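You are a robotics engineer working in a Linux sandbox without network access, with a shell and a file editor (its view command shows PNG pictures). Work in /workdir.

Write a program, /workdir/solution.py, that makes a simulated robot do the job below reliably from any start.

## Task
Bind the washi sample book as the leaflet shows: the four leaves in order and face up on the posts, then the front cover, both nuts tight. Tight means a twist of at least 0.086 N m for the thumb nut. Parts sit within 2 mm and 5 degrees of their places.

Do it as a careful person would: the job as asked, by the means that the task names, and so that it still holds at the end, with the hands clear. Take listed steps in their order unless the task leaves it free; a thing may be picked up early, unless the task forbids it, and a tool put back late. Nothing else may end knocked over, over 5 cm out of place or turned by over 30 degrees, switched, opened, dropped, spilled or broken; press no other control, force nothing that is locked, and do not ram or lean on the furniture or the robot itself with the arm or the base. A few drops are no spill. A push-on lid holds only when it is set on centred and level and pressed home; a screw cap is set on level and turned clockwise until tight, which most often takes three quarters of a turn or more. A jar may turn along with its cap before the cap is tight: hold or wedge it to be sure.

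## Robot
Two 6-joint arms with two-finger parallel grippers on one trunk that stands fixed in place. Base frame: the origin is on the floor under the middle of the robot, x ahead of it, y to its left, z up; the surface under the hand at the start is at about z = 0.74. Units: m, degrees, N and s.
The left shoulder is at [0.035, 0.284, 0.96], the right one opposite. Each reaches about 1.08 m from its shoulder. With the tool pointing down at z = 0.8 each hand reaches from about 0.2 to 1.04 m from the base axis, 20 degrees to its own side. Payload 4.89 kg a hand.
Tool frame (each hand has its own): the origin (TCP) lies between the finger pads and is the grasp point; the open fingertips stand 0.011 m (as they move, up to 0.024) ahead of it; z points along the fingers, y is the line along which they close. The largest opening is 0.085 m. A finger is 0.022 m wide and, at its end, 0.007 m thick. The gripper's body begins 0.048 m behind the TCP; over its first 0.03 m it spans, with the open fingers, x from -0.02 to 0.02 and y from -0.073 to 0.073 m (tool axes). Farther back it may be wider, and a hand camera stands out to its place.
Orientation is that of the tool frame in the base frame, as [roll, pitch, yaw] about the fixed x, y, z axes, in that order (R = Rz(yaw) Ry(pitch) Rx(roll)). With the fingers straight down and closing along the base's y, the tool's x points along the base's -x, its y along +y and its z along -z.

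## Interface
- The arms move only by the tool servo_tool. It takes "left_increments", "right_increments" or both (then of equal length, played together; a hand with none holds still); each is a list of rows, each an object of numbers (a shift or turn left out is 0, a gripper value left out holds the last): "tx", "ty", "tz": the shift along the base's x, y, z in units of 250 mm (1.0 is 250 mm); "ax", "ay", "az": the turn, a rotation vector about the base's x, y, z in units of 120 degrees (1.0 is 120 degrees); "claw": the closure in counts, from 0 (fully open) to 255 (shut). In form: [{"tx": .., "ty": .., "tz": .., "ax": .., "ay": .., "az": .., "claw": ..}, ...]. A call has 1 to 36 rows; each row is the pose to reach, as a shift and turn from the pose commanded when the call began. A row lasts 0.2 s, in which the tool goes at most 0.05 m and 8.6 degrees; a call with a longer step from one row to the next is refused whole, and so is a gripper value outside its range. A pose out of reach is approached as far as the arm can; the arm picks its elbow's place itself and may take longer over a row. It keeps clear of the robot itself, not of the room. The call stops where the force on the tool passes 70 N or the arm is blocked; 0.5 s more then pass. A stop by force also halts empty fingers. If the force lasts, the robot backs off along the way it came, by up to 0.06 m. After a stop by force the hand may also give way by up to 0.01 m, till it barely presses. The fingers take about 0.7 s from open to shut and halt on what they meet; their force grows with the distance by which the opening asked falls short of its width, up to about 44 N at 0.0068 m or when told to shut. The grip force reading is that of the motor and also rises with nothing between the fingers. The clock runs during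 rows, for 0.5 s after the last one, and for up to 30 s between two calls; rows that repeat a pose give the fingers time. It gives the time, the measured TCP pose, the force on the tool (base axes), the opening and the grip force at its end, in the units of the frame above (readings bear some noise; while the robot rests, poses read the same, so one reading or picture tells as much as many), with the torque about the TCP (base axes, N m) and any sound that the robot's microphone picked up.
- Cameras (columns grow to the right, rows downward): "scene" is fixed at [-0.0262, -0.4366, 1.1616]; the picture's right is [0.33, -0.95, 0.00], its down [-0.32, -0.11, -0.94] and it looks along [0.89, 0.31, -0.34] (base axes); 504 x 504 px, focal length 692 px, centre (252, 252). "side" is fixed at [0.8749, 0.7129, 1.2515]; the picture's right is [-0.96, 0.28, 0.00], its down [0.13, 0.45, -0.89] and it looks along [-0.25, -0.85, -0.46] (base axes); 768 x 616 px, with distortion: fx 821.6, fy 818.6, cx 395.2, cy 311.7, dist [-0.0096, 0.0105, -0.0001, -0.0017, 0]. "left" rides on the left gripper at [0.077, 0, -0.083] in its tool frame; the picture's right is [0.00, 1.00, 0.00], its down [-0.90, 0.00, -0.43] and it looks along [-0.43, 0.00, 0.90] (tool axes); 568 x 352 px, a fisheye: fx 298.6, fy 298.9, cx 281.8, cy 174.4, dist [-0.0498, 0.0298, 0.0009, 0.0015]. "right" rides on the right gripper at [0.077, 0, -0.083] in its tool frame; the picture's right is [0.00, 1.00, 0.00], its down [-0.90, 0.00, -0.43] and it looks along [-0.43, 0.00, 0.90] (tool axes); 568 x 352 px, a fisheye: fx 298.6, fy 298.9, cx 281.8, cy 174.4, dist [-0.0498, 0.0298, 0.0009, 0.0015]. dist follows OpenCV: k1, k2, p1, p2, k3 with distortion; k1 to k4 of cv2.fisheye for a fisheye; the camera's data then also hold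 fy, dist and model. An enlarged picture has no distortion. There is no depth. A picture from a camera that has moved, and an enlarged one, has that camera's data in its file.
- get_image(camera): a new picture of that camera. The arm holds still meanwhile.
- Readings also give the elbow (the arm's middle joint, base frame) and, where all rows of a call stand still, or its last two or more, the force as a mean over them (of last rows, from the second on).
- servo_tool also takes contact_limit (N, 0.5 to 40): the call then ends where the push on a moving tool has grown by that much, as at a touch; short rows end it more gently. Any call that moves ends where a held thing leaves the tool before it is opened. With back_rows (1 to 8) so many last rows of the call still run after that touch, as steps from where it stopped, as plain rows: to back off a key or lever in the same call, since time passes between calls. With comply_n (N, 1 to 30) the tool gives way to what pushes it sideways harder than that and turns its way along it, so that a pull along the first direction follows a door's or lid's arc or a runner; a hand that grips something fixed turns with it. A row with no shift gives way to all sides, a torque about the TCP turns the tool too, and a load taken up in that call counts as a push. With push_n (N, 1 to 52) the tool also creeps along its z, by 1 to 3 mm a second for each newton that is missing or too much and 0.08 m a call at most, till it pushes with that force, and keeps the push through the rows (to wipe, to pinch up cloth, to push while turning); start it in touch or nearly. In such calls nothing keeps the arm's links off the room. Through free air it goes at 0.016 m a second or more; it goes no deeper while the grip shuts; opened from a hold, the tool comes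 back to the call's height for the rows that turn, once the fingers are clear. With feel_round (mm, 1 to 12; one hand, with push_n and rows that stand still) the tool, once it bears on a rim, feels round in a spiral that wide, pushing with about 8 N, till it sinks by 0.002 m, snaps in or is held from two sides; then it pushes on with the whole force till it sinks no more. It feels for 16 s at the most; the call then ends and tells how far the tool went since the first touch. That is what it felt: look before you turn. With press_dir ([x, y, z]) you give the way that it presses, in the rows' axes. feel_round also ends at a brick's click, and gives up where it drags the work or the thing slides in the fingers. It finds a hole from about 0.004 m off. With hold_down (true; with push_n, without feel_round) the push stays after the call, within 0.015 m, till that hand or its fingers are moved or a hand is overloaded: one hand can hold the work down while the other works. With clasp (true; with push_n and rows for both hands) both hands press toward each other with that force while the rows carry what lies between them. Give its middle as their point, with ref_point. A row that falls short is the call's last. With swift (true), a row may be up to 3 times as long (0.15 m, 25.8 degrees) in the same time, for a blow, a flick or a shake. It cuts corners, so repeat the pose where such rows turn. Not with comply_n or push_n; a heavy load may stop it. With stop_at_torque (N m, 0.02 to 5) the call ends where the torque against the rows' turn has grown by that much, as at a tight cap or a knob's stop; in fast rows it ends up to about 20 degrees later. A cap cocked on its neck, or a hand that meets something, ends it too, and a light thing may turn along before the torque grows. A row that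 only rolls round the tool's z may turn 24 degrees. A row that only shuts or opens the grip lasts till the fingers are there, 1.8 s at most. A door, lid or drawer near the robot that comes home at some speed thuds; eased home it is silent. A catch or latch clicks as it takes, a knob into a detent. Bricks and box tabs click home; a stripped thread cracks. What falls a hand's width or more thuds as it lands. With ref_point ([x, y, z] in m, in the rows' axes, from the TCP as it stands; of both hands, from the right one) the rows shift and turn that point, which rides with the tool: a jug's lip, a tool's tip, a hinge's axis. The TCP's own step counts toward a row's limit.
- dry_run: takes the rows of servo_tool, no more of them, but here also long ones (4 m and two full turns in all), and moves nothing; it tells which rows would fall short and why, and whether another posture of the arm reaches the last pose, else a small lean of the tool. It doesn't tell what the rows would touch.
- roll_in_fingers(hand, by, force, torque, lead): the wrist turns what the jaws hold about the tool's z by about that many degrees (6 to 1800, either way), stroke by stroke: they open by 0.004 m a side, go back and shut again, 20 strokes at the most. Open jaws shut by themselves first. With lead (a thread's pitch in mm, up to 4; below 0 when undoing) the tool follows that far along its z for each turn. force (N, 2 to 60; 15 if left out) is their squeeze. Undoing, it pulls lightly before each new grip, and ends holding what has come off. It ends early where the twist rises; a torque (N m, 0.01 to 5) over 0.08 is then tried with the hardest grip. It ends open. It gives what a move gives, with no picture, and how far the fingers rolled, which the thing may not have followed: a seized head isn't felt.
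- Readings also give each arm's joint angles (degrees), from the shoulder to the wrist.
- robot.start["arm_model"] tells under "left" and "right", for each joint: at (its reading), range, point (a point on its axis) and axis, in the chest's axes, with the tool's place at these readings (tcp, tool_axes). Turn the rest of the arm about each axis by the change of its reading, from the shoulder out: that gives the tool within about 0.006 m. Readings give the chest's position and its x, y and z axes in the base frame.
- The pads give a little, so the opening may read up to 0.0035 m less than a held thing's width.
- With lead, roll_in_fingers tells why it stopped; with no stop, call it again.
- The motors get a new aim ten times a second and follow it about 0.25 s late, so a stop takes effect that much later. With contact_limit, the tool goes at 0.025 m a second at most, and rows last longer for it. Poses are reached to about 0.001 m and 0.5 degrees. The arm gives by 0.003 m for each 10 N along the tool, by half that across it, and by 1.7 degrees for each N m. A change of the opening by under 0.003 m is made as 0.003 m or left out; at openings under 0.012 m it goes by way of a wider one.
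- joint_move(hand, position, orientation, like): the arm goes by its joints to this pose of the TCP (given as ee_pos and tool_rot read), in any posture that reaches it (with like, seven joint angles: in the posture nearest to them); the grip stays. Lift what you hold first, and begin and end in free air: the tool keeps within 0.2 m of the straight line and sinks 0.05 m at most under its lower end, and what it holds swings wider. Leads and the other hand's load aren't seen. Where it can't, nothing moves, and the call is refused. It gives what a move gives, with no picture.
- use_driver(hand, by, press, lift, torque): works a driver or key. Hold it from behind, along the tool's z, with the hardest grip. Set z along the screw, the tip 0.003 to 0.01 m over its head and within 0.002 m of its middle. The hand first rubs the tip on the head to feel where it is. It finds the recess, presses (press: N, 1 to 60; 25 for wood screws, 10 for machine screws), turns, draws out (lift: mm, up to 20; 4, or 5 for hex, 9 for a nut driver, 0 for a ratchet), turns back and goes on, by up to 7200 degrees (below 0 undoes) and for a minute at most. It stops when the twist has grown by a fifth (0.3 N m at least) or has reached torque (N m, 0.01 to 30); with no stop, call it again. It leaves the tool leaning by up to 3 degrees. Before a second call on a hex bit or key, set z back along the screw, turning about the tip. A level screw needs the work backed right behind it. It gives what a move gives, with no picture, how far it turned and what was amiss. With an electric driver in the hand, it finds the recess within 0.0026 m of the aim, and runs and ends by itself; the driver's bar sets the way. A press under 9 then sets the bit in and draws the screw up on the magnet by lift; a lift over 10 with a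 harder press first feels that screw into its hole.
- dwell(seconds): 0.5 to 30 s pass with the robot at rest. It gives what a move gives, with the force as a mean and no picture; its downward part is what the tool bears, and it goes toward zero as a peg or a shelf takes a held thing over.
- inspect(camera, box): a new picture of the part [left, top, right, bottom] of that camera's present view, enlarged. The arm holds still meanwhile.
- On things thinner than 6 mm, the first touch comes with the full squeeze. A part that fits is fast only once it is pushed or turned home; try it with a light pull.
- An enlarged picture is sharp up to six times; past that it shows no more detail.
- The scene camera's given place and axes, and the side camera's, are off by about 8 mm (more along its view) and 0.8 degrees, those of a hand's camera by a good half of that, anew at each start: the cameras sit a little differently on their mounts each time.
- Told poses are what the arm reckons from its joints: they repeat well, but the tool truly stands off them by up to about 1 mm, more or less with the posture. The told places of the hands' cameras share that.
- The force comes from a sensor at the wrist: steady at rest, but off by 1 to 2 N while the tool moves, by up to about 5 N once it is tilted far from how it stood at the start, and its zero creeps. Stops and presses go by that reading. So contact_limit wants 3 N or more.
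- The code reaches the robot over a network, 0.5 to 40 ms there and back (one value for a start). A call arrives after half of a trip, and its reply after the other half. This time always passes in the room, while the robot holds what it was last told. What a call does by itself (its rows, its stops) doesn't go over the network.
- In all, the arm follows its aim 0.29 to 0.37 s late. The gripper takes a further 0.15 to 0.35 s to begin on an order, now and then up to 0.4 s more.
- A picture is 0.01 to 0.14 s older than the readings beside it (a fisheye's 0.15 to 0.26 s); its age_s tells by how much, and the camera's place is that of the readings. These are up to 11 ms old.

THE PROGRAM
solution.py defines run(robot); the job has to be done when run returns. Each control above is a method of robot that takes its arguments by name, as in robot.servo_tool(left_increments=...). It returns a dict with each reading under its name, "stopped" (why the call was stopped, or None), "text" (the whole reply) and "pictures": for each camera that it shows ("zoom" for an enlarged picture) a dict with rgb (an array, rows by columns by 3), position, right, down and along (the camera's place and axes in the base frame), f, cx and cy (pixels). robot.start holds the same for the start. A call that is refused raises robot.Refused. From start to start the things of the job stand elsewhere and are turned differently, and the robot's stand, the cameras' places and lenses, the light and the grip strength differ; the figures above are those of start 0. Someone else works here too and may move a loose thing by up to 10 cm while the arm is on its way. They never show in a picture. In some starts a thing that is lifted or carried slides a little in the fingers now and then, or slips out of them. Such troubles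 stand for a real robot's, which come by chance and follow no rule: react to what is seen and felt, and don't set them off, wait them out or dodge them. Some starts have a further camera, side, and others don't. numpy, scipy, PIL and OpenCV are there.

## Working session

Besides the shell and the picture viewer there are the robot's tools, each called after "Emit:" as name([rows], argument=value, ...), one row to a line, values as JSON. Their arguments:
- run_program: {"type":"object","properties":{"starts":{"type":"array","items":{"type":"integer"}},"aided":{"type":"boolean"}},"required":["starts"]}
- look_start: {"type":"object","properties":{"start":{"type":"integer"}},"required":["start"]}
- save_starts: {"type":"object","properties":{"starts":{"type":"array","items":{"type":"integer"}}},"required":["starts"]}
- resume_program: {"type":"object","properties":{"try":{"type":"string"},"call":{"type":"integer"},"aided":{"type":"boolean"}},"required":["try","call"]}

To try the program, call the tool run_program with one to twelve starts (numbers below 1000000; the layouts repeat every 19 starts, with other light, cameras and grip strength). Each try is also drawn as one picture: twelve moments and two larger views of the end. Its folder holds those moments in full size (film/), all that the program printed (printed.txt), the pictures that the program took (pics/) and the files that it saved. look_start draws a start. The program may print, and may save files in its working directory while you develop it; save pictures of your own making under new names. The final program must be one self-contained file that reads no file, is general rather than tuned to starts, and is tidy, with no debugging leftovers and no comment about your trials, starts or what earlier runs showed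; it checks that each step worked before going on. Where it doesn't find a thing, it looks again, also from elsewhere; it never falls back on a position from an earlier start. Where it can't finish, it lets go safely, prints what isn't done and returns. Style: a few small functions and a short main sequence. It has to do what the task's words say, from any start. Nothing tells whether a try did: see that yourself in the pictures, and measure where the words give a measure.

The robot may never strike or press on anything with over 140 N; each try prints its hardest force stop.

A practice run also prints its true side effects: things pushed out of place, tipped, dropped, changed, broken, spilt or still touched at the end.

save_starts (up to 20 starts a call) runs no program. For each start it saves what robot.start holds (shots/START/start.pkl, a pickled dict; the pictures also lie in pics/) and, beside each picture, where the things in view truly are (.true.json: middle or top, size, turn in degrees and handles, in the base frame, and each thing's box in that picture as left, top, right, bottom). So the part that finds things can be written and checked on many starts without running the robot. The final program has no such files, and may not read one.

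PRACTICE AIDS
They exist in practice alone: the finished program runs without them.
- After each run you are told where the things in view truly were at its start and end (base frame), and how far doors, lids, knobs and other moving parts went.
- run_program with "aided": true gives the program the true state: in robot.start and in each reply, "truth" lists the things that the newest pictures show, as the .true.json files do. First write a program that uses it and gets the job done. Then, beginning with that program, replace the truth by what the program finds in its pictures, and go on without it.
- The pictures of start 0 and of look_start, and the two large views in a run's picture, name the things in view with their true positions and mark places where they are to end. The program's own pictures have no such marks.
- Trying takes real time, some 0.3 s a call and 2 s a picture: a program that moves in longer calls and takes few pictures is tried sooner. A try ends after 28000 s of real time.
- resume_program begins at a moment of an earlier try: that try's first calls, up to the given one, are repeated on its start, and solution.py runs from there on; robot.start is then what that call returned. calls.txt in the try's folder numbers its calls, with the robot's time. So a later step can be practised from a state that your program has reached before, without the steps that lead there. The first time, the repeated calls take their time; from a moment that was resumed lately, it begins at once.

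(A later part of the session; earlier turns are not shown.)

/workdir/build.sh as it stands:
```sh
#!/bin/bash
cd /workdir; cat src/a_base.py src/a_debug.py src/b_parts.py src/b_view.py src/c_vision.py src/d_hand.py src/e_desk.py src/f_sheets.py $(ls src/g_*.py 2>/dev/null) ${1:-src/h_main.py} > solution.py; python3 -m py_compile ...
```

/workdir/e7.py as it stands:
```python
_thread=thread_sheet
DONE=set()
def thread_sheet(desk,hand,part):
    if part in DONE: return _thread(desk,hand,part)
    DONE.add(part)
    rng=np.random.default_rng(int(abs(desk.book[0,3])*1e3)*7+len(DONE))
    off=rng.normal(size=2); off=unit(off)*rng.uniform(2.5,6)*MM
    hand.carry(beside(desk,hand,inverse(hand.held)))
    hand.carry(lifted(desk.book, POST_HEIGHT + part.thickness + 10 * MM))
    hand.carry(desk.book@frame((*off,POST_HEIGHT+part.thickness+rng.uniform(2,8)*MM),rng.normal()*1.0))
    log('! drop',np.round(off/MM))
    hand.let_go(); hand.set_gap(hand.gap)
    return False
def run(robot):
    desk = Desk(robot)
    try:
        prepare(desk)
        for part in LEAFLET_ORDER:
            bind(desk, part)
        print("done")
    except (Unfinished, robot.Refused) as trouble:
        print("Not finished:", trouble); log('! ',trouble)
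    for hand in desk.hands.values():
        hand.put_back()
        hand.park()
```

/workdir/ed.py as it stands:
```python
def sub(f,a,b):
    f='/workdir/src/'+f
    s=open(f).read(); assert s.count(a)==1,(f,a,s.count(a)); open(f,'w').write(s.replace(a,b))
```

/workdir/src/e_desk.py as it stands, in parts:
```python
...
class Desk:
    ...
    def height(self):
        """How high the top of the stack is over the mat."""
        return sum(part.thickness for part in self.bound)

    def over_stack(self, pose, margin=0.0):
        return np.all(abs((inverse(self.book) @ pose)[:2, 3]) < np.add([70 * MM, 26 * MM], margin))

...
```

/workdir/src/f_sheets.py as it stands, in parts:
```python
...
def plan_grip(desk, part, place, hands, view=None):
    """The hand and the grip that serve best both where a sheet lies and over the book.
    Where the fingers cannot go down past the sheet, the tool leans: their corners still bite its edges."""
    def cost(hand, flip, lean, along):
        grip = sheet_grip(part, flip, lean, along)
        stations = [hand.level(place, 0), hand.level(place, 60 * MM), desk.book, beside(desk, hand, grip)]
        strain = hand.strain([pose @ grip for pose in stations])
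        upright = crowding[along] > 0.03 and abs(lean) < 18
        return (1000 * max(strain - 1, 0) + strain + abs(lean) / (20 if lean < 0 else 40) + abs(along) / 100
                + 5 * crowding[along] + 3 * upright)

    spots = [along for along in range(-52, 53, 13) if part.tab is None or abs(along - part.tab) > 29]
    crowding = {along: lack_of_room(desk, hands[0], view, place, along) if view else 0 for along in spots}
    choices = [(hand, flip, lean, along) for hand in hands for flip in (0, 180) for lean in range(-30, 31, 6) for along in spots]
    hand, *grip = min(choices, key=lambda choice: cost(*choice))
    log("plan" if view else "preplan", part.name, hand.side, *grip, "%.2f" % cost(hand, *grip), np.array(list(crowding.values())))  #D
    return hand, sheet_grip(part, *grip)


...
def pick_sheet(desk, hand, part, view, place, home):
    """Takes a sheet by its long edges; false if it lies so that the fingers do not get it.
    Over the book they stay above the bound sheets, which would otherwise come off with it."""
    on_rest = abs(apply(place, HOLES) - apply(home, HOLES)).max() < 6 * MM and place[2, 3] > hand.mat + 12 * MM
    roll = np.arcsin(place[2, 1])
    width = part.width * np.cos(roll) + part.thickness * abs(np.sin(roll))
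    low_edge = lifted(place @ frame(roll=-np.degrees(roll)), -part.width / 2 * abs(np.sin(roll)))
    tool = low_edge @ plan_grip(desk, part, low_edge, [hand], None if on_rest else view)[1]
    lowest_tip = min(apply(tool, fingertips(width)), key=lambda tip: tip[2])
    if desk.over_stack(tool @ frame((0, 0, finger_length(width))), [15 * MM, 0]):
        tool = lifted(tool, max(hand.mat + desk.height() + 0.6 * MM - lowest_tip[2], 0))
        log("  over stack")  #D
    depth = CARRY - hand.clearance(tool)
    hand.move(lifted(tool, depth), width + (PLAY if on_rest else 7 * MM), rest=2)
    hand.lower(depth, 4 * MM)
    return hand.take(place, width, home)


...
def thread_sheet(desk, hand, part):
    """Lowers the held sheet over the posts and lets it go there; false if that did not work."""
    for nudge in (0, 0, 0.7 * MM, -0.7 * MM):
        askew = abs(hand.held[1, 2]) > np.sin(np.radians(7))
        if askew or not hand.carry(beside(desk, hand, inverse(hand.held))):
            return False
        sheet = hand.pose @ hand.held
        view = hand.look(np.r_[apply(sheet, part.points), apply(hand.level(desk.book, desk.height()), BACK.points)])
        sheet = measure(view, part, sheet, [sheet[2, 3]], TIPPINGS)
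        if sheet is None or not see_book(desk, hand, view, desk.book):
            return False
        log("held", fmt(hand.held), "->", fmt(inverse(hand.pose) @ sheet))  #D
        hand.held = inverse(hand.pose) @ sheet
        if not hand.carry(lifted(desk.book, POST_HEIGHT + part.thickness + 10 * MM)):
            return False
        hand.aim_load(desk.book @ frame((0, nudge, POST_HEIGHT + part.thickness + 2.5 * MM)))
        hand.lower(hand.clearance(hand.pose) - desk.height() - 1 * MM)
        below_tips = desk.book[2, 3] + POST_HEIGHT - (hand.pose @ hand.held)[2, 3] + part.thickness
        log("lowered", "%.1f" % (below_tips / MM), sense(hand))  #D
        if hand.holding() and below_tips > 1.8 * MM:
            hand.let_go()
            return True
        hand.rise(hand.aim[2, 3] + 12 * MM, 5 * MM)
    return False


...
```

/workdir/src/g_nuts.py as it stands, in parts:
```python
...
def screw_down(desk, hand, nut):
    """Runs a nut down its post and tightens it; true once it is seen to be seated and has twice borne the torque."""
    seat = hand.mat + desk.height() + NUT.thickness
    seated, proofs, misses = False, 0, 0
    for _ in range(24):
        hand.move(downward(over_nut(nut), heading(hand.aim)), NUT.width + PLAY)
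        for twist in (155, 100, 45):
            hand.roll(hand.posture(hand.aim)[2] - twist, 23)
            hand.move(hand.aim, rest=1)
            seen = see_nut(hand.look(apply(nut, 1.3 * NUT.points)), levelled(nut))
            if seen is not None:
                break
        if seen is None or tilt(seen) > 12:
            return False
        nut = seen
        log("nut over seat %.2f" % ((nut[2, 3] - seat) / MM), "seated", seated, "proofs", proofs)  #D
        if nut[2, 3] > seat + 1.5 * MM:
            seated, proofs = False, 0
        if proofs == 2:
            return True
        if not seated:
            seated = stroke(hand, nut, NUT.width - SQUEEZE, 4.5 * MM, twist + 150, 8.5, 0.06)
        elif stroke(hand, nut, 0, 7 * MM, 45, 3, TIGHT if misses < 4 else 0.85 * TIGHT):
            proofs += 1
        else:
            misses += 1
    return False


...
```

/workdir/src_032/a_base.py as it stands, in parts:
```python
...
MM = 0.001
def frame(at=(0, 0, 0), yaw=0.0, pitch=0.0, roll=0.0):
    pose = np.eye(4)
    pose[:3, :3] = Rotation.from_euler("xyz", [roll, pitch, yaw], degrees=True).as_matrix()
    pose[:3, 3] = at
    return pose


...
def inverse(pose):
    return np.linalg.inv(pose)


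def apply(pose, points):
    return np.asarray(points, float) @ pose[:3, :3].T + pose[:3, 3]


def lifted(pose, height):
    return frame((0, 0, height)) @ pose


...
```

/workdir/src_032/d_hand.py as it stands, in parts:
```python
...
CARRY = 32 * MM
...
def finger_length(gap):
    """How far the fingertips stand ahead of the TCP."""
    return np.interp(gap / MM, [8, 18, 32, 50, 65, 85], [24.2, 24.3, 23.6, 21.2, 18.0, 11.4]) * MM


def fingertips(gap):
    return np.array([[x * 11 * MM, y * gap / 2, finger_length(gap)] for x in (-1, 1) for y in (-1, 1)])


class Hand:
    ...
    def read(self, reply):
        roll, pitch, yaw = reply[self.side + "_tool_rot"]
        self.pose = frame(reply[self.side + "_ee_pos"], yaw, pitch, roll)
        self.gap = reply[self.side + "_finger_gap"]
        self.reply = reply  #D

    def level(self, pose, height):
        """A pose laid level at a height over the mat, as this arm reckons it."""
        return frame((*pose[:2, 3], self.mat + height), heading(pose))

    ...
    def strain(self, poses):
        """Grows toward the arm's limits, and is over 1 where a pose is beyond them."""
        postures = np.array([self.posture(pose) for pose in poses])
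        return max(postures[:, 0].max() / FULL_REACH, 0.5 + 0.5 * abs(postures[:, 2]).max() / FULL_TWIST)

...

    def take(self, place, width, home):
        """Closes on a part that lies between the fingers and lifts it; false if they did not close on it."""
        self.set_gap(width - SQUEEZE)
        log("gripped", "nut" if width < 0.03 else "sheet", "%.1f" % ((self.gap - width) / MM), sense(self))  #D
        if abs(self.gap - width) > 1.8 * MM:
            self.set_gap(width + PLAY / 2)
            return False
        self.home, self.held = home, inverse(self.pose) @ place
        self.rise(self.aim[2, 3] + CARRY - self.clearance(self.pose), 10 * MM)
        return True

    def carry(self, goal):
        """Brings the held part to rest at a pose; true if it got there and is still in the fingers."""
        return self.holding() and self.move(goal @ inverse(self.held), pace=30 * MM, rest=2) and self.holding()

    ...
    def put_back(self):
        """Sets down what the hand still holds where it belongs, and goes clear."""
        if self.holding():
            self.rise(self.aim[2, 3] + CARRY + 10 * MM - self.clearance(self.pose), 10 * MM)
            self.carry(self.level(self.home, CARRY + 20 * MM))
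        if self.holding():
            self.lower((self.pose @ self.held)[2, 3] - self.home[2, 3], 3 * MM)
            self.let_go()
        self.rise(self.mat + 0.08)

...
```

```bash
cd /workdir && python3 - <<'E'
from ed import sub
sub('f_sheets.py','''    """The hand and the grip that serve best both where a sheet lies and over the book.
''','''    """The hand and the grip that serve best where a sheet lies, over the book and, if it has to go back, at its rest.
''')
sub('f_sheets.py','''        upright = crowding[along] > 0.03 and abs(lean) < 18
        return (1000 * max(strain - 1, 0) + strain + abs(lean) / (20 if lean < 0 else 40) + abs(along) / 100
                + 5 * crowding[along] + 3 * upright)
''','''        strain_at_rest = hand.strain([hand.level(desk.homes.get(part, place), 50 * MM) @ grip])
        upright = crowding[along] > 0.03 and abs(lean) < 18
        return (1000 * max(strain - 1, 0) + 20 * max(strain_at_rest - 1, 0) + strain + 5 * crowding[along]
                + 3 * upright + abs(lean) / (20 if lean < 0 else 40) + abs(along) / 100)
''')
sub('f_sheets.py','''    lowest_tip = min(apply(tool, fingertips(width)), key=lambda tip: tip[2])
    if desk.over_stack(tool @ frame((0, 0, finger_length(width))), [15 * MM, 0]):
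        tool = lifted(tool, max(hand.mat + desk.height() + 0.6 * MM - lowest_tip[2], 0))
''','''    if desk.over_stack(tool @ frame((0, 0, finger_length(width))), [15 * MM, 0]):
        tool = lifted(tool, max(hand.mat + desk.height() + 0.6 * MM - apply(tool, fingertips(width))[:, 2].min(), 0))
''')
sub('g_nuts.py','for _ in range(24):','for _ in range(30):')
E
./build.sh e7.py
```

```text
1189 solution.py
```

Emit:
run_program(starts=[3,7,0,5,12,16])

```text
start 3: the program ran to its end; ended at 574 s after 258 calls; force stops 0; side effects: none; picture: runs/034_start3/film.png
truly, at the start (base frame, m): back cover middle [0.763, -0.043, 0.758], turned 167.0 degrees; blue sample leaf middle [0.885, 0.056, 0.763], turned -133.0 degrees; green sample leaf middle [0.641, -0.308, 0.763], turned -138.0 degrees; yellow sample leaf middle [0.948, -0.008, 0.763], turned -137.0 degrees; pink sample leaf middle [0.821, 0.119, 0.763], turned -132.0 degrees; front cover middle [0.58, -0.248, 0.763], turned -133.0 degrees; thumb nut middle [0.526, -0.17, 0.753], turned -83.0 degrees; thumb nut middle [0.499, -0.221, 0.753], turned 133.0 degrees; short leaf rest middle [0.612, -0.279, 0.755], turned -135.0 degrees; black work mat middle [0.707, -0.071, 0.744], turned -135.0 degrees; long leaf rest middle [0.887, 0.053, 0.755], turned -135.0 degrees; sample book leaflet middle [0.916, -0.318, 0.873], turned -139.0 degrees
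truly, at the end (base frame, m): back cover middle [0.763, -0.043, 0.758], turned 167.0 degrees; blue sample leaf middle [0.764, -0.044, 0.752], turned 168.0 degrees; green sample leaf middle [0.763, -0.044, 0.754], turned 167.0 degrees; yellow sample leaf middle [0.764, -0.042, 0.756], turned 167.0 degrees; pink sample leaf middle [0.764, -0.043, 0.758], turned 168.0 degrees; front cover middle [0.763, -0.047, 0.76], turned 168.0 degrees; thumb nut middle [0.526, -0.17, 0.753], turned -83.0 degrees; thumb nut middle [0.499, -0.221, 0.753], turned 133.0 degrees; short leaf rest middle [0.612, -0.279, 0.755], turned -135.0 degrees
done

start 7: the program ran to its end; ended at 568 s after 265 calls; force stops 0; side effects: none; picture: runs/034_start7/film.png
truly, at the start (base frame, m): back cover middle [0.711, 0.125, 0.758], turned 145.0 degrees; blue sample leaf middle [0.849, 0.232, 0.763], turned -133.0 degrees; green sample leaf middle [0.605, -0.132, 0.763], turned -138.0 degrees; yellow sample leaf middle [0.913, 0.169, 0.763], turned -137.0 degrees; pink sample leaf middle [0.786, 0.296, 0.763], turned -132.0 degrees; front cover middle [0.544, -0.071, 0.763], turned -133.0 degrees; thumb nut middle [0.513, 0.025, 0.753], turned -135.0 degrees; thumb nut middle [0.45, -0.028, 0.753], turned 45.0 degrees; short leaf rest middle [0.576, -0.103, 0.755], turned -135.0 degrees; sample book leaflet middle [0.829, -0.174, 0.873], turned -139.0 degrees; black work mat middle [0.672, 0.106, 0.744], turned -135.0 degrees; long leaf rest middle [0.852, 0.23, 0.755], turned -135.0 degrees
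truly, at the end (base frame, m): back cover middle [0.711, 0.124, 0.758], turned 145.0 degrees; blue sample leaf middle [0.71, 0.125, 0.752], turned 145.0 degrees; green sample leaf middle [0.71, 0.124, 0.754], turned 145.0 degrees; yellow sample leaf middle [0.711, 0.123, 0.756], turned 145.0 degrees; pink sample leaf middle [0.711, 0.125, 0.758], turned 145.0 degrees; front cover middle [0.708, 0.121, 0.76], turned 145.0 degrees; thumb nut middle [0.513, 0.025, 0.753], turned -135.0 degrees; thumb nut middle [0.45, -0.028, 0.753], turned 45.0 degrees; short leaf rest middle [0.576, -0.103, 0.755], turned -135.0 degrees
done

start 0: the program ran to its end; ended at 764 s after 314 calls; force stops 0; side effects: none; picture: runs/034_start0/film.png
truly, at the start (base frame, m): back cover middle [0.761, -0.013, 0.758], turned 112.0 degrees; blue sample leaf middle [0.883, 0.059, 0.763], turned -134.0 degrees; green sample leaf middle [0.633, -0.3, 0.763], turned -139.0 degrees; yellow sample leaf middle [0.946, -0.005, 0.763], turned -138.0 degrees; pink sample leaf middle [0.821, 0.124, 0.763], turned -133.0 degrees; front cover middle [0.573, -0.239, 0.763], turned -134.0 degrees; thumb nut middle [0.543, -0.143, 0.753], turned -136.0 degrees; thumb nut middle [0.496, -0.188, 0.753], turned -136.0 degrees; sample book leaflet middle [0.846, -0.359, 0.873], turned -131.0 degrees; short leaf rest middle [0.604, -0.271, 0.755], turned -136.0 degrees; black work mat middle [0.704, -0.064, 0.744], turned -136.0 degrees; long leaf rest middle [0.886, 0.056, 0.755], turned -136.0 degrees
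truly, at the end (base frame, m): back cover middle [0.791, 0.005, 0.758], turned 126.0 degrees; blue sample leaf middle [0.791, 0.005, 0.752], turned 126.0 degrees; green sample leaf middle [0.792, 0.004, 0.754], turned 126.0 degrees; yellow sample leaf middle [0.791, 0.005, 0.756], turned 126.0 degrees; pink sample leaf middle [0.791, 0.006, 0.758], turned 126.0 degrees; front cover middle [0.788, 0.003, 0.76], turned 126.0 degrees; thumb nut middle [0.543, -0.143, 0.753], turned -136.0 degrees; thumb nut middle [0.496, -0.188, 0.753], turned -136.0 degrees; short leaf rest middle [0.605, -0.271, 0.755], turned -136.0 degrees
done

start 5: the program ran to its end; ended at 788 s after 335 calls; force stops 0; side effects: none; picture: runs/034_start5/film.png
truly, at the start (base frame, m): back cover middle [0.683, 0.024, 0.758], turned -135.0 degrees; blue sample leaf middle [0.849, 0.162, 0.763], turned -133.0 degrees; green sample leaf middle [0.605, -0.202, 0.763], turned -138.0 degrees; yellow sample leaf middle [0.913, 0.098, 0.763], turned -137.0 degrees; pink sample leaf middle [0.785, 0.225, 0.763], turned -132.0 degrees; front cover middle [0.544, -0.142, 0.763], turned -133.0 degrees; thumb nut middle [0.513, -0.02, 0.753], turned 43.0 degrees; thumb nut middle [0.467, -0.092, 0.753], turned -135.0 degrees; short leaf rest middle [0.576, -0.173, 0.755], turned -135.0 degrees; long leaf rest middle [0.852, 0.159, 0.755], turned -135.0 degrees; sample book leaflet middle [0.85, -0.244, 0.873], turned -136.0 degrees; black work mat middle [0.672, 0.035, 0.744], turned -135.0 degrees
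truly, at the end (base frame, m): back cover middle [0.683, 0.024, 0.758], turned -135.0 degrees; blue sample leaf middle [0.684, 0.024, 0.752], turned -135.0 degrees; green sample leaf middle [0.683, 0.025, 0.754], turned -135.0 degrees; yellow sample leaf middle [0.683, 0.024, 0.756], turned -135.0 degrees; pink sample leaf middle [0.683, 0.024, 0.758], turned -135.0 degrees; front cover middle [0.686, 0.021, 0.76], turned -135.0 degrees; thumb nut middle [0.513, -0.02, 0.753], turned 43.0 degrees; thumb nut middle [0.467, -0.092, 0.753], turned -135.0 degrees; short leaf rest middle [0.576, -0.173, 0.755], turned -135.0 degrees
done

start 12: the program ran to its end; ended at 779 s after 354 calls; force stops 0; side effects: none; picture: runs/034_start12/film.png
truly, at the start (base frame, m): back cover middle [0.718, -0.082, 0.758], turned -135.0 degrees; blue sample leaf middle [0.885, 0.056, 0.763], turned -133.0 degrees; green sample leaf middle [0.641, -0.308, 0.763], turned -138.0 degrees; yellow sample leaf middle [0.948, -0.008, 0.763], turned -137.0 degrees; pink sample leaf middle [0.821, 0.119, 0.763], turned -132.0 degrees; front cover middle [0.58, -0.248, 0.763], turned -133.0 degrees; thumb nut middle [0.561, -0.139, 0.753], turned 68.0 degrees; thumb nut middle [0.537, -0.187, 0.753], turned 17.0 degrees; short leaf rest middle [0.612, -0.279, 0.755], turned -135.0 degrees; sample book leaflet middle [0.892, -0.319, 0.873], turned -131.0 degrees; black work mat middle [0.707, -0.071, 0.744], turned -135.0 degrees
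truly, at the end (base frame, m): back cover middle [0.717, -0.08, 0.758], turned -135.0 degrees; blue sample leaf middle [0.717, -0.079, 0.752], turned -135.0 degrees; green sample leaf middle [0.717, -0.079, 0.754], turned -135.0 degrees; yellow sample leaf middle [0.717, -0.079, 0.756], turned -135.0 degrees; pink sample leaf middle [0.717, -0.081, 0.758], turned -136.0 degrees; front cover middle [0.72, -0.082, 0.76], turned -135.0 degrees; thumb nut middle [0.561, -0.139, 0.753], turned 68.0 degrees; thumb nut middle [0.537, -0.187, 0.753], turned 17.0 degrees; short leaf rest middle [0.612, -0.279, 0.755], turned -135.0 degrees
done

start 16: the program ran to its end; ended at 714 s after 309 calls; force stops 0; side effects: none; picture: runs/034_start16/film.png
truly, at the start (base frame, m): back cover middle [0.665, -0.064, 0.758], turned 57.0 degrees; blue sample leaf middle [0.814, 0.056, 0.763], turned -133.0 degrees; green sample leaf middle [0.57, -0.308, 0.763], turned -138.0 degrees; yellow sample leaf middle [0.878, -0.008, 0.763], turned -137.0 degrees; pink sample leaf middle [0.75, 0.119, 0.763], turned -132.0 degrees; front cover middle [0.509, -0.248, 0.763], turned -133.0 degrees; thumb nut middle [0.477, -0.152, 0.753], turned -135.0 degrees; thumb nut middle [0.442, -0.166, 0.753], turned -90.0 degrees; long leaf rest middle [0.817, 0.053, 0.755], turned -135.0 degrees; black work mat middle [0.636, -0.071, 0.744], turned -135.0 degrees; short leaf rest middle [0.541, -0.279, 0.755], turned -135.0 degrees; sample book leaflet middle [0.912, -0.257, 0.873], turned -144.0 degrees
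truly, at the end (base frame, m): back cover middle [0.664, -0.063, 0.758], turned 58.0 degrees; blue sample leaf middle [0.664, -0.064, 0.752], turned 57.0 degrees; green sample leaf middle [0.664, -0.064, 0.754], turned 58.0 degrees; yellow sample leaf middle [0.664, -0.063, 0.756], turned 58.0 degrees; pink sample leaf middle [0.664, -0.063, 0.758], turned 58.0 degrees; front cover middle [0.661, -0.062, 0.76], turned 57.0 degrees; thumb nut middle [0.477, -0.152, 0.753], turned -135.0 degrees; thumb nut middle [0.442, -0.166, 0.753], turned -90.0 degrees; short leaf rest middle [0.541, -0.279, 0.755], turned -135.0 degrees
done
```

```bash
cd /workdir && ./st.sh $(cd runs; ls -d 034_*); grep -h "SHORT" runs/034_start*/log.txt | cut -c1-70; grep "  book\|PUSH\|^plan\|! drop" runs/034_start0/log.txt | awk '/book/{ if ($8!=prev) print; prev=$8; next}1' | cut -c1-130 | head -50
```

```text
== 034_start0
call(0.25) calr(0.21) ! drop [ 4. -3.] R | blue l180/18@13 SLIP@114.2 R | blue l180/18@0 low16.8 ! drop [-5. -2.] R | green r0/18@-13 MISS PUSH[0.25.0.]0.3 R | green r0/18@-13 MISS PUSH[0.25.0.]0.0 R | green r0/18@-13 slide(-1,1,3deg) low16.3 ! drop [ 2. -1.] R | yellow r180/18@13 SLIP@414.9 MISS PUSH[0.25.0.]-0.1 R | yellow r180/18@13 R low10.3 SLIP@576.5 ! drop [ 2. -2.] R | pink l180/0@13 low8.3 SLIP@657.5 ! drop [2. 2.] R | front l180/18@0 R SHORT@700.7 | front l180/18@0 low9.1
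== 034_start12
call(0.17) calr(0.2) ! drop [-5.  1.] R | blue l180/18@0 R SLIP@127.0 | blue l0/0@0 low0.1 low13.8 ! drop [-4. -0.] R | green r0/18@-13 SLIP@250.2 MISS PUSH[0.25.0.]0.8 R | green r0/18@-13 MISS PUSH[0.25.0.]0.8 R | green r0/18@-13 MISS PUSH[0.25.0.]0.3 R | green r0/18@-13 low15.6 ! drop [-0. -6.] R | yellow r180/18@13 MISS PUSH[0.25.0.]0.4 R | yellow r180/18@13 SLIP@465.5 MISS PUSH[0.25.0.]-0.1 R | yellow r180/18@13 low1.5 low14.0 ! drop [-4. -1.] R | pink l180/18@13 R low7.6 ! drop [5. 1.] R | front r0/18@13 R low7.1
== 034_start16
call(0.22) calr(0.21) ! drop [-3. -2.] R | blue r180/18@0 SLIP@124.6 R | blue r180/18@0 SLIP@166.9 R | blue r180/18@0 low17.3 ! drop [ 0. -5.] R | green r180/18@-13 SLIP@298.5 MISS PUSH[0.25.0.]-0.4 R | green r180/18@-13 low14.4 ! drop [-0.  3.] R | yellow r180/18@13 R low11.2 SLIP@483.6 ! drop [-3.  5.] R | pink l180/18@-13 low8.4 ! drop [-1. -6.] R | front r180/18@0 R SLIP@672.3 R | front r180/18@0 low10.0
== 034_start3
call(0.23) calr(0.17) ! drop [-2. -2.] R | blue l0/-18@0 low17.4 ! drop [0. 3.] R ! drop [0. 4.] R | yellow r180/18@26 R low13.2 ! drop [3. 0.] R | pink l0/-18@0 R low8.4 ! drop [-5.  0.] R | front l0/-18@13 R SHORT@512.0 SHORT@520.0 | front l0/0@-52 low7.2
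== 034_start5
call(0.17) calr(0.09) ! drop [-4. -0.] R | blue l0/18@0 R SHORT@124.4 SHORT@130.9 | blue l0/0@-26 low1.0 low14.0 ! drop [ 5. -3.] R | green l0/18@-13 MISS PUSH[0.25.0.]0.7 R | green l0/18@-13 low16.0 ! drop [ 4. -3.] R | yellow l180/18@13 MISS PUSH[0.25.0.]0.6 R | yellow l180/18@13 MISS PUSH[0.25.0.]0.8 R | yellow l180/18@13 low13.9 ! drop [-3. -2.] R | pink l0/18@0 SLIP@557.7 MISS PUSH[0.25.0.]0.1 R | pink l0/18@0 R low9.0 ! drop [-3.  1.] R | front l180/18@0 R low8.5
== 034_start7
call(0.12) calr(0.14) ! drop [1. 4.] R ! drop [ 3. -4.] R | green l0/18@-13 MISS PUSH[0.25.0.]0.1 R | green l0/18@-13 low13.9 ! drop [-2.  2.] R ! drop [3. 3.] R | pink l0/18@0 SLIP@321.0 R | pink l0/18@13 R SLIP@358.0 | pink l0/18@0 SLIP@389.2 R | pink l0/18@-13 R low9.3 ! drop [ 1. -3.] R | front l0/18@0 R SLIP@518.4 | front l0/18@0 low9.5
   STOP left 700.7 SHORT off [62.17 73.72  0.8 ] F [0.7, 0.2, 0.5] T [
   STOP left 512.0 SHORT off [ 2.56  6.02 -0.77] F [0.0, -0.1, -0.5] T
   STOP left 520.0 SHORT off [ -0.6   1.6 -20.2] F [-0.1, 0.0, -0.5] T
   STOP left 124.4 SHORT off [-33.   -23.23  -0.09] F [-0.7, -0.6, -0.
   STOP left 130.9 SHORT off [ -2.    0.4 -20.6] F [-0.7, -0.8, -1.2] 
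! drop [ 4. -3.]
plan blue leaf left 180 18 13 2.97 [1.46 1.46 1.48 0.42 0.33 0.3 ]
plan blue leaf left 180 18 0 4.35 [1.6  1.6  1.18 0.6  0.6  0.6 ]
  book (757.8 -14.5 750.9 yaw 112.16 tilt 0.00) -> (757.7 -14.2 750.9 yaw 112.16 tilt 0.00)
! drop [-5. -2.]
plan green leaf right 0 18 -13 3.41 [1.3  1.38 1.37 0.38 1.26]
PUSH [ 0. 25.  0.] 0.3
plan green leaf right 0 18 -13 4.53 [1.56 1.58 1.6  0.6  1.38]
PUSH [ 0. 25.  0.] 0.0
plan green leaf right 0 18 -13 4.03 [1.43 1.48 1.48 0.5  1.5 ]
! drop [ 2. -1.]
plan yellow leaf right 180 18 13 3.89 [0.87 0.46 0.48 0.6  0.61]
PUSH [ 0. 25.  0.] -0.1
plan yellow leaf right 180 18 13 3.09 [0.18 0.3  0.56 1.34 1.39]
! drop [ 2. -2.]
plan pink leaf left 180 0 13 1.06 [0.27 0.12 0.   0.05 0.25 0.45]
! drop [2. 2.]
plan front cover left 180 18 0 2.00 [0.12 0.12 0.12 0.12 0.12 0.23 0.23 0.23 0.23]
plan front cover left 180 18 0 1.93 [0.1  0.1  0.1  0.1  0.1  0.1  0.1  0.1  0.12]
```

```bash
cd /workdir && python3 - <<'E'
from ed import sub
sub('d_hand.py','''            self.carry(self.level(self.home, CARRY + 20 * MM))
''','''            self.carry(self.level(self.home, CARRY + 20 * MM) @ frame(roll=self.cant()))
''')
sub('d_hand.py','''    def take(self, place, width, home):''','''    def cant(self):
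        """By how many degrees the held part slopes from one finger to the other."""
        return -np.degrees(np.arcsin(self.held[1, 2])) * np.sign(self.held[1, 1])

    def take(self, place, width, home):''')
sub('f_sheets.py','''        askew = abs(hand.held[1, 2]) > np.sin(np.radians(7))
        if askew or not''','''        if abs(hand.cant()) > 7 or not''')
E
./build.sh e7.py; python3 - <<'E'
exec(open('/workdir/src/a_base.py').read())
for flip in (0,180):
  for r in (15,-15):
    tool=frame((0,0,0),flip+30,0,180)@frame(pitch=18); sheet=frame((0,0,0),30,5,r); held=inverse(tool)@sheet
    c=-np.degrees(np.arcsin(held[1,2]))*np.sign(held[1,1]); print(flip,r,round(c,1),np.round((frame(roll=c)@inverse(held))[:3,1],3))
E
grep -n "  book\|^plan\|PUSH" runs/034_start0/log.txt | cut -c1-110 | awk '/book/{ if (substr($0,length($0)-45,5)!=p) print; p=substr($0,length($0)-45,5); next}1' | sed -n 1,28p
```

```text
1192 solution.py
0 15 15.0 [ 0. -1.  0.]
0 -15 -15.0 [ 0. -1.  0.]
180 15 15.0 [-0.  1.  0.]
180 -15 -15.0 [-0.  1. -0.]
47:plan blue leaf left 180 18 13 2.97 [1.46 1.46 1.48 0.42 0.33 0.3 ]
64:plan blue leaf left 180 18 0 4.35 [1.6  1.6  1.18 0.6  0.6  0.6 ]
72:  book (757.8 -14.5 750.9 yaw 112.16 tilt 0.00) -> (757.7 -14.2 750.9 yaw 112.16 tilt 0.00)
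103:plan green leaf right 0 18 -13 3.41 [1.3  1.38 1.37 0.38 1.26]
106:PUSH [ 0. 25.  0.] 0.3
123:plan green leaf right 0 18 -13 4.53 [1.56 1.58 1.6  0.6  1.38]
126:PUSH [ 0. 25.  0.] 0.0
137:plan green leaf right 0 18 -13 4.03 [1.43 1.48 1.48 0.5  1.5 ]
178:plan yellow leaf right 180 18 13 3.89 [0.87 0.46 0.48 0.6  0.61]
182:PUSH [ 0. 25.  0.] -0.1
203:plan yellow leaf right 180 18 13 3.09 [0.18 0.3  0.56 1.34 1.39]
212:  book (758.5 -14.9 751.5 yaw 112.30 tilt 0.00) -> (788.1 2.9 751.7 yaw 125.96 tilt 0.00)
259:plan pink leaf left 180 0 13 1.06 [0.27 0.12 0.   0.05 0.25 0.45]
303:plan front cover left 180 18 0 2.00 [0.12 0.12 0.12 0.12 0.12 0.23 0.23 0.23 0.23]
320:plan front cover left 180 18 0 1.93 [0.1  0.1  0.1  0.1  0.1  0.1  0.1  0.1  0.12]
```

Emit:
run_program(starts=[3,5,0,1,9,17])

```text
start 3: the program ran to its end; ended at 660 s after 298 calls; force stops 0; side effects: none; picture: runs/035_start3/film.png
truly, at the start (base frame, m): back cover middle [0.763, -0.043, 0.758], turned 167.0 degrees; blue sample leaf middle [0.885, 0.056, 0.763], turned -133.0 degrees; green sample leaf middle [0.641, -0.308, 0.763], turned -138.0 degrees; yellow sample leaf middle [0.948, -0.008, 0.763], turned -137.0 degrees; pink sample leaf middle [0.821, 0.119, 0.763], turned -132.0 degrees; front cover middle [0.58, -0.248, 0.763], turned -133.0 degrees; thumb nut middle [0.526, -0.17, 0.753], turned -83.0 degrees; thumb nut middle [0.499, -0.221, 0.753], turned 133.0 degrees; short leaf rest middle [0.612, -0.279, 0.755], turned -135.0 degrees; black work mat middle [0.707, -0.071, 0.744], turned -135.0 degrees; long leaf rest middle [0.887, 0.053, 0.755], turned -135.0 degrees; sample book leaflet middle [0.916, -0.318, 0.873], turned -139.0 degrees
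truly, at the end (base frame, m): back cover middle [0.763, -0.043, 0.758], turned 167.0 degrees; blue sample leaf middle [0.764, -0.043, 0.752], turned 167.0 degrees; green sample leaf middle [0.764, -0.043, 0.754], turned 168.0 degrees; yellow sample leaf middle [0.764, -0.043, 0.756], turned 168.0 degrees; pink sample leaf middle [0.764, -0.043, 0.758], turned 168.0 degrees; front cover middle [0.763, -0.047, 0.761], turned 167.0 degrees; thumb nut middle [0.526, -0.17, 0.753], turned -83.0 degrees; thumb nut middle [0.499, -0.221, 0.753], turned 133.0 degrees; short leaf rest middle [0.612, -0.279, 0.755], turned -135.0 degrees
done

start 5: the program ran to its end; ended at 848 s after 369 calls; force stops 0; side effects: none; picture: runs/035_start5/film.png
truly, at the start (base frame, m): back cover middle [0.683, 0.024, 0.758], turned -135.0 degrees; blue sample leaf middle [0.849, 0.162, 0.763], turned -133.0 degrees; green sample leaf middle [0.605, -0.202, 0.763], turned -138.0 degrees; yellow sample leaf middle [0.913, 0.098, 0.763], turned -137.0 degrees; pink sample leaf middle [0.785, 0.225, 0.763], turned -132.0 degrees; front cover middle [0.544, -0.142, 0.763], turned -133.0 degrees; thumb nut middle [0.513, -0.02, 0.753], turned 43.0 degrees; thumb nut middle [0.467, -0.092, 0.753], turned -135.0 degrees; short leaf rest middle [0.576, -0.173, 0.755], turned -135.0 degrees; long leaf rest middle [0.852, 0.159, 0.755], turned -135.0 degrees; sample book leaflet middle [0.85, -0.244, 0.873], turned -136.0 degrees; black work mat middle [0.672, 0.035, 0.744], turned -135.0 degrees
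truly, at the end (base frame, m): back cover middle [0.675, 0.032, 0.758], turned -130.0 degrees; blue sample leaf middle [0.675, 0.032, 0.752], turned -130.0 degrees; green sample leaf middle [0.675, 0.032, 0.754], turned -130.0 degrees; yellow sample leaf middle [0.674, 0.033, 0.756], turned -130.0 degrees; pink sample leaf middle [0.675, 0.032, 0.758], turned -130.0 degrees; front cover middle [0.677, 0.029, 0.76], turned -130.0 degrees; thumb nut middle [0.513, -0.02, 0.753], turned 43.0 degrees; thumb nut middle [0.467, -0.092, 0.753], turned -135.0 degrees; short leaf rest middle [0.576, -0.173, 0.755], turned -135.0 degrees
done

start 0: the program ran to its end; ended at 1004 s after 406 calls; force stops 0; side effects: none; picture: runs/035_start0/film.png
truly, at the start (base frame, m): back cover middle [0.761, -0.013, 0.758], turned 112.0 degrees; blue sample leaf middle [0.883, 0.059, 0.763], turned -134.0 degrees; green sample leaf middle [0.633, -0.3, 0.763], turned -139.0 degrees; yellow sample leaf middle [0.946, -0.005, 0.763], turned -138.0 degrees; pink sample leaf middle [0.821, 0.124, 0.763], turned -133.0 degrees; front cover middle [0.573, -0.239, 0.763], turned -134.0 degrees; thumb nut middle [0.543, -0.143, 0.753], turned -136.0 degrees; thumb nut middle [0.496, -0.188, 0.753], turned -136.0 degrees; sample book leaflet middle [0.846, -0.359, 0.873], turned -131.0 degrees; short leaf rest middle [0.604, -0.271, 0.755], turned -136.0 degrees; black work mat middle [0.704, -0.064, 0.744], turned -136.0 degrees; long leaf rest middle [0.886, 0.056, 0.755], turned -136.0 degrees
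truly, at the end (base frame, m): back cover middle [0.766, -0.011, 0.758], turned 112.0 degrees; blue sample leaf middle [0.766, -0.011, 0.752], turned 112.0 degrees; green sample leaf middle [0.767, -0.012, 0.754], turned 112.0 degrees; yellow sample leaf middle [0.766, -0.012, 0.756], turned 113.0 degrees; pink sample leaf middle [0.766, -0.011, 0.758], turned 112.0 degrees; front cover middle [0.762, -0.013, 0.76], turned 113.0 degrees; thumb nut middle [0.543, -0.143, 0.753], turned -136.0 degrees; thumb nut middle [0.496, -0.188, 0.753], turned -136.0 degrees; short leaf rest middle [0.604, -0.271, 0.755], turned -136.0 degrees
done

start 1: the program ran to its end; ended at 681 s after 298 calls; force stops 0; side effects: none; picture: runs/035_start1/film.png
truly, at the start (base frame, m): back cover middle [0.682, 0.044, 0.758], turned -109.0 degrees; blue sample leaf middle [0.857, 0.178, 0.763], turned -133.0 degrees; green sample leaf middle [0.612, -0.186, 0.763], turned -138.0 degrees; yellow sample leaf middle [0.92, 0.114, 0.763], turned -137.0 degrees; pink sample leaf middle [0.793, 0.241, 0.763], turned -132.0 degrees; front cover middle [0.552, -0.125, 0.763], turned -133.0 degrees; thumb nut middle [0.502, -0.029, 0.753], turned -131.0 degrees; thumb nut middle [0.459, -0.086, 0.753], turned -31.0 degrees; sample book leaflet middle [0.832, -0.239, 0.873], turned -135.0 degrees; short leaf rest middle [0.583, -0.157, 0.755], turned -135.0 degrees; long leaf rest middle [0.86, 0.175, 0.755], turned -135.0 degrees; black work mat middle [0.679, 0.051, 0.744], turned -135.0 degrees
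truly, at the end (base frame, m): back cover middle [0.682, 0.044, 0.758], turned -109.0 degrees; blue sample leaf middle [0.682, 0.043, 0.752], turned -109.0 degrees; green sample leaf middle [0.682, 0.045, 0.754], turned -108.0 degrees; yellow sample leaf middle [0.682, 0.044, 0.756], turned -109.0 degrees; pink sample leaf middle [0.682, 0.044, 0.758], turned -109.0 degrees; front cover middle [0.686, 0.042, 0.76], turned -108.0 degrees; thumb nut middle [0.502, -0.029, 0.753], turned -131.0 degrees; thumb nut middle [0.459, -0.086, 0.753], turned -31.0 degrees; short leaf rest middle [0.583, -0.157, 0.755], turned -135.0 degrees
done

start 9: the program ran to its end; ended at 594 s after 268 calls; force stops 0; side effects: none; picture: runs/035_start9/film.png
truly, at the start (base frame, m): back cover middle [0.639, -0.011, 0.758], turned -134.0 degrees; blue sample leaf middle [0.803, 0.129, 0.763], turned -132.0 degrees; green sample leaf middle [0.565, -0.239, 0.763], turned -137.0 degrees; yellow sample leaf middle [0.868, 0.067, 0.763], turned -136.0 degrees; pink sample leaf middle [0.738, 0.192, 0.763], turned -131.0 degrees; front cover middle [0.503, -0.179, 0.763], turned -132.0 degrees; thumb nut middle [0.47, -0.084, 0.753], turned -134.0 degrees; thumb nut middle [0.425, -0.131, 0.753], turned -134.0 degrees; short leaf rest middle [0.536, -0.211, 0.755], turned -134.0 degrees; black work mat middle [0.628, 0.0, 0.744], turned -134.0 degrees; sample book leaflet middle [0.9, -0.188, 0.873], turned -129.0 degrees; long leaf rest middle [0.806, 0.127, 0.755], turned -134.0 degrees
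truly, at the end (base frame, m): back cover middle [0.632, -0.005, 0.758], turned -139.0 degrees; blue sample leaf middle [0.633, -0.005, 0.752], turned -139.0 degrees; green sample leaf middle [0.632, -0.005, 0.754], turned -139.0 degrees; yellow sample leaf middle [0.632, -0.005, 0.756], turned -140.0 degrees; pink sample leaf middle [0.632, -0.005, 0.758], turned -139.0 degrees; front cover middle [0.635, -0.008, 0.76], turned -139.0 degrees; thumb nut middle [0.47, -0.084, 0.753], turned -134.0 degrees; thumb nut middle [0.425, -0.131, 0.753], turned -134.0 degrees; short leaf rest middle [0.536, -0.211, 0.755], turned -134.0 degrees
done

start 17: the program ran to its end; ended at 889 s after 368 calls; force stops 0; side effects: none; picture: runs/035_start17/film.png
truly, at the start (base frame, m): back cover middle [0.709, 0.031, 0.758], turned -125.0 degrees; blue sample leaf middle [0.849, 0.162, 0.763], turned -133.0 degrees; green sample leaf middle [0.605, -0.202, 0.763], turned -138.0 degrees; yellow sample leaf middle [0.913, 0.098, 0.763], turned -137.0 degrees; pink sample leaf middle [0.785, 0.225, 0.763], turned -132.0 degrees; front cover middle [0.544, -0.141, 0.763], turned -133.0 degrees; thumb nut middle [0.513, -0.046, 0.753], turned -135.0 degrees; thumb nut middle [0.484, -0.094, 0.753], turned -73.0 degrees; short leaf rest middle [0.576, -0.173, 0.755], turned -135.0 degrees; black work mat middle [0.672, 0.035, 0.744], turned -135.0 degrees; sample book leaflet middle [0.899, -0.157, 0.873], turned -133.0 degrees; long leaf rest middle [0.852, 0.159, 0.755], turned -135.0 degrees
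truly, at the end (base frame, m): back cover middle [0.71, 0.031, 0.758], turned -126.0 degrees; blue sample leaf middle [0.71, 0.031, 0.752], turned -125.0 degrees; green sample leaf middle [0.71, 0.031, 0.754], turned -125.0 degrees; yellow sample leaf middle [0.71, 0.031, 0.756], turned -125.0 degrees; pink sample leaf middle [0.71, 0.03, 0.758], turned -126.0 degrees; front cover middle [0.713, 0.028, 0.76], turned -125.0 degrees; thumb nut middle [0.513, -0.046, 0.753], turned -135.0 degrees; thumb nut middle [0.484, -0.094, 0.753], turned -73.0 degrees; short leaf rest middle [0.576, -0.173, 0.755], turned -135.0 degrees
done
```

```bash
cd /workdir && ./st.sh $(cd runs; ls -d 035_*); grep -h "SHORT" runs/035_start*/log.txt | cut -c1-70; sed -n 178,212p runs/034_start0/log.txt | grep -v "spot\|measure\|  post"| cut -c1-150
```

```text
== 035_start0
call(0.18) calr(0.19) SLIP@79.8 ! drop [ 4. -3.] R | blue l180/18@-39 MISS PUSH[0.-30.0.]0.1 R | blue l180/18@-13 MISS PUSH[0.-30.0.]0.3 R | blue l180/18@0 MISS PUSH[0.-30.0.]-0.6 R | blue l180/18@-26 R SLIP@297.2 R SLIP@330.0 R | blue l180/18@0 low13.6 ! drop [-5. -2.] R | green r0/18@-13 SLIP@450.4 MISS PUSH[0.25.0.]0.1 R | green r0/18@-13 low14.1 ! drop [ 2. -1.] R | yellow r180/18@13 SLIP@570.8 MISS PUSH[0.25.0.]0.1 R | yellow r180/18@13 MISS PUSH[0.25.0.]-0.4 R | yellow r180/18@13 low13.3 ! drop [ 3. -2.] R | pink l180/18@0 MISS PUSH[0.25.0.]0.2 R | pink l180/18@0 R low8.0 ! drop [2. 2.] R | front l180/18@52 R SLIP@946.4 | front l180/18@0 slide(-1,2,10deg) low10.6
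== 035_start1
call(0.18) calr(0.23) ! drop [1. 3.] R | blue l0/18@13 low11.2 ! drop [-3. -4.] R | green l0/18@-13 MISS PUSH[0.25.0.]0.1 R | green l0/18@-13 MISS PUSH[0.25.0.]-0.3 R | green l0/18@-13 low14.9 ! drop [ 5. -2.] R | yellow l180/18@13 R SLIP@361.5 | yellow l180/18@-52 R SLIP@399.3 | yellow l180/0@52 low10.6 ! drop [-3. -2.] R | pink l0/18@0 R low8.9 ! drop [ 1. -5.] R | front l0/18@0 R low7.9
== 035_start17
call(0.13) calr(0.2) ! drop [3. 3.] R | blue l180/18@-13 R low13.6 ! drop [2. 1.] R | green l180/18@-13 R low11.1 ! drop [4. 4.] R | yellow l180/18@13 R low9.4 ! drop [ 5. -1.] R | pink l180/18@-13 R SLIP@568.2 R | pink l180/18@-13 SLIP@608.6 R | pink l180/18@-13 SLIP@649.5 R | pink l0/18@0 low11.5 ! drop [-1. -4.] R | front l180/18@0 R SLIP@826.7 R | front l180/18@0 low10.1
== 035_start3
call(0.2) calr(0.2) ! drop [-2. -2.] R | blue l0/-18@-13 R low14.1 ! drop [0. 3.] R ! drop [0. 4.] R | yellow r180/18@13 R low13.6 ! drop [3. 0.] R | pink l0/-18@13 SLIP@443.8 MISS PUSH[0.25.0.]-0.1 R | pink l0/-18@-13 R low8.7 ! drop [-5.  0.] R | front l0/-18@13 R low8.5
== 035_start5
call(0.19) calr(0.14) ! drop [-4. -0.] R | blue l0/18@0 R low14.2 ! drop [ 5. -3.] R | green l0/18@-13 MISS PUSH[0.25.0.]-0.0 R | green l0/18@-13 low15.7 ! drop [ 4. -3.] R | yellow l180/18@13 SLIP@365.4 MISS PUSH[0.25.0.]-0.0 R | yellow l180/18@13 SLIP@416.3 MISS PUSH[0.25.0.]0.2 R | yellow l180/18@13 low13.4 ! drop [-3. -2.] R | pink l0/18@0 MISS PUSH[0.25.0.]0.0 R | pink l0/18@13 SLIP@595.5 R | pink l0/18@0 R SLIP@635.3 | pink l0/18@26 low10.5 ! drop [-1.  2.] R | front l0/18@13 SLIP@761.8 R | front l0/18@13 R low9.2
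== 035_start9
call(0.14) calr(0.18) ! drop [5. 1.] R | blue l0/18@0 SLIP@115.1 MISS PUSH[0.25.0.]-0.0 R | blue l0/18@13 low17.0 ! drop [-1.  5.] R | green r0/18@-13 R SLIP@240.1 | green r0/18@-13 low15.6 ! drop [4. 1.] R | yellow l180/18@13 R slide(-0,2,2deg) low10.8 ! drop [-1. -4.] R | pink l0/18@0 R low8.2 ! drop [-1.  3.] R
plan yellow leaf right 180 18 13 3.89 [0.87 0.46 0.48 0.6  0.61]
  over stack
gripped sheet -6.2 F [-0.3, -0.9, 1.9] T [0.12, -0.05, -0.02] gap 0.0420 grip 1.8
PUSH [ 0. 25.  0.] -0.1
RECOVER
  pic 35 check_book left 440.8 land [ 0.04 -0.43 -0.3 ]
  pic 36 survey right 450.5 land [ 0.2  0.3 -0.8]
mat (705.4 -64.6 747.9 yaw 44.00 tilt 0.00)
  pic 37 survey left 459.1 land [-0.3 -0.4 -0.4]
mat (705.4 -64.6 748.3 yaw 44.00 tilt 0.00)
preplan yellow leaf right 180 12 13 1.46 [0 0 0 0 0]
  pic 38 find_sheet right 469.0 land [ 0.05  0.23 -0.32]
on stack? (6.5 -32.2 8.1 yaw 13.62 tilt 18.46)
plan yellow leaf right 180 18 13 3.09 [0.18 0.3  0.56 1.34 1.39]
   STOP right 474.6 stopped in row 9 (right hand): the force on the tool changed by as much as was asked; the commanded pose now l off [0.15 0.41 1.52
gripped sheet 0.0 F [-1.1, -2.0, 4.3] T [0.18, 0.01, -0.03] gap 0.0481 grip 16.4
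RECOVER
   STOP right 493.1 stopped in row 15 (right hand): the force on the tool changed by as much as was asked; the commanded pose now  off [-0.04  0.57  4
  pic 39 check_book left 508.8 land [-0.66 -0.03 -0.1 ]
  book (758.5 -14.9 751.5 yaw 112.30 tilt 0.00) -> (788.1 2.9 751.7 yaw 125.96 tilt 0.00)
```

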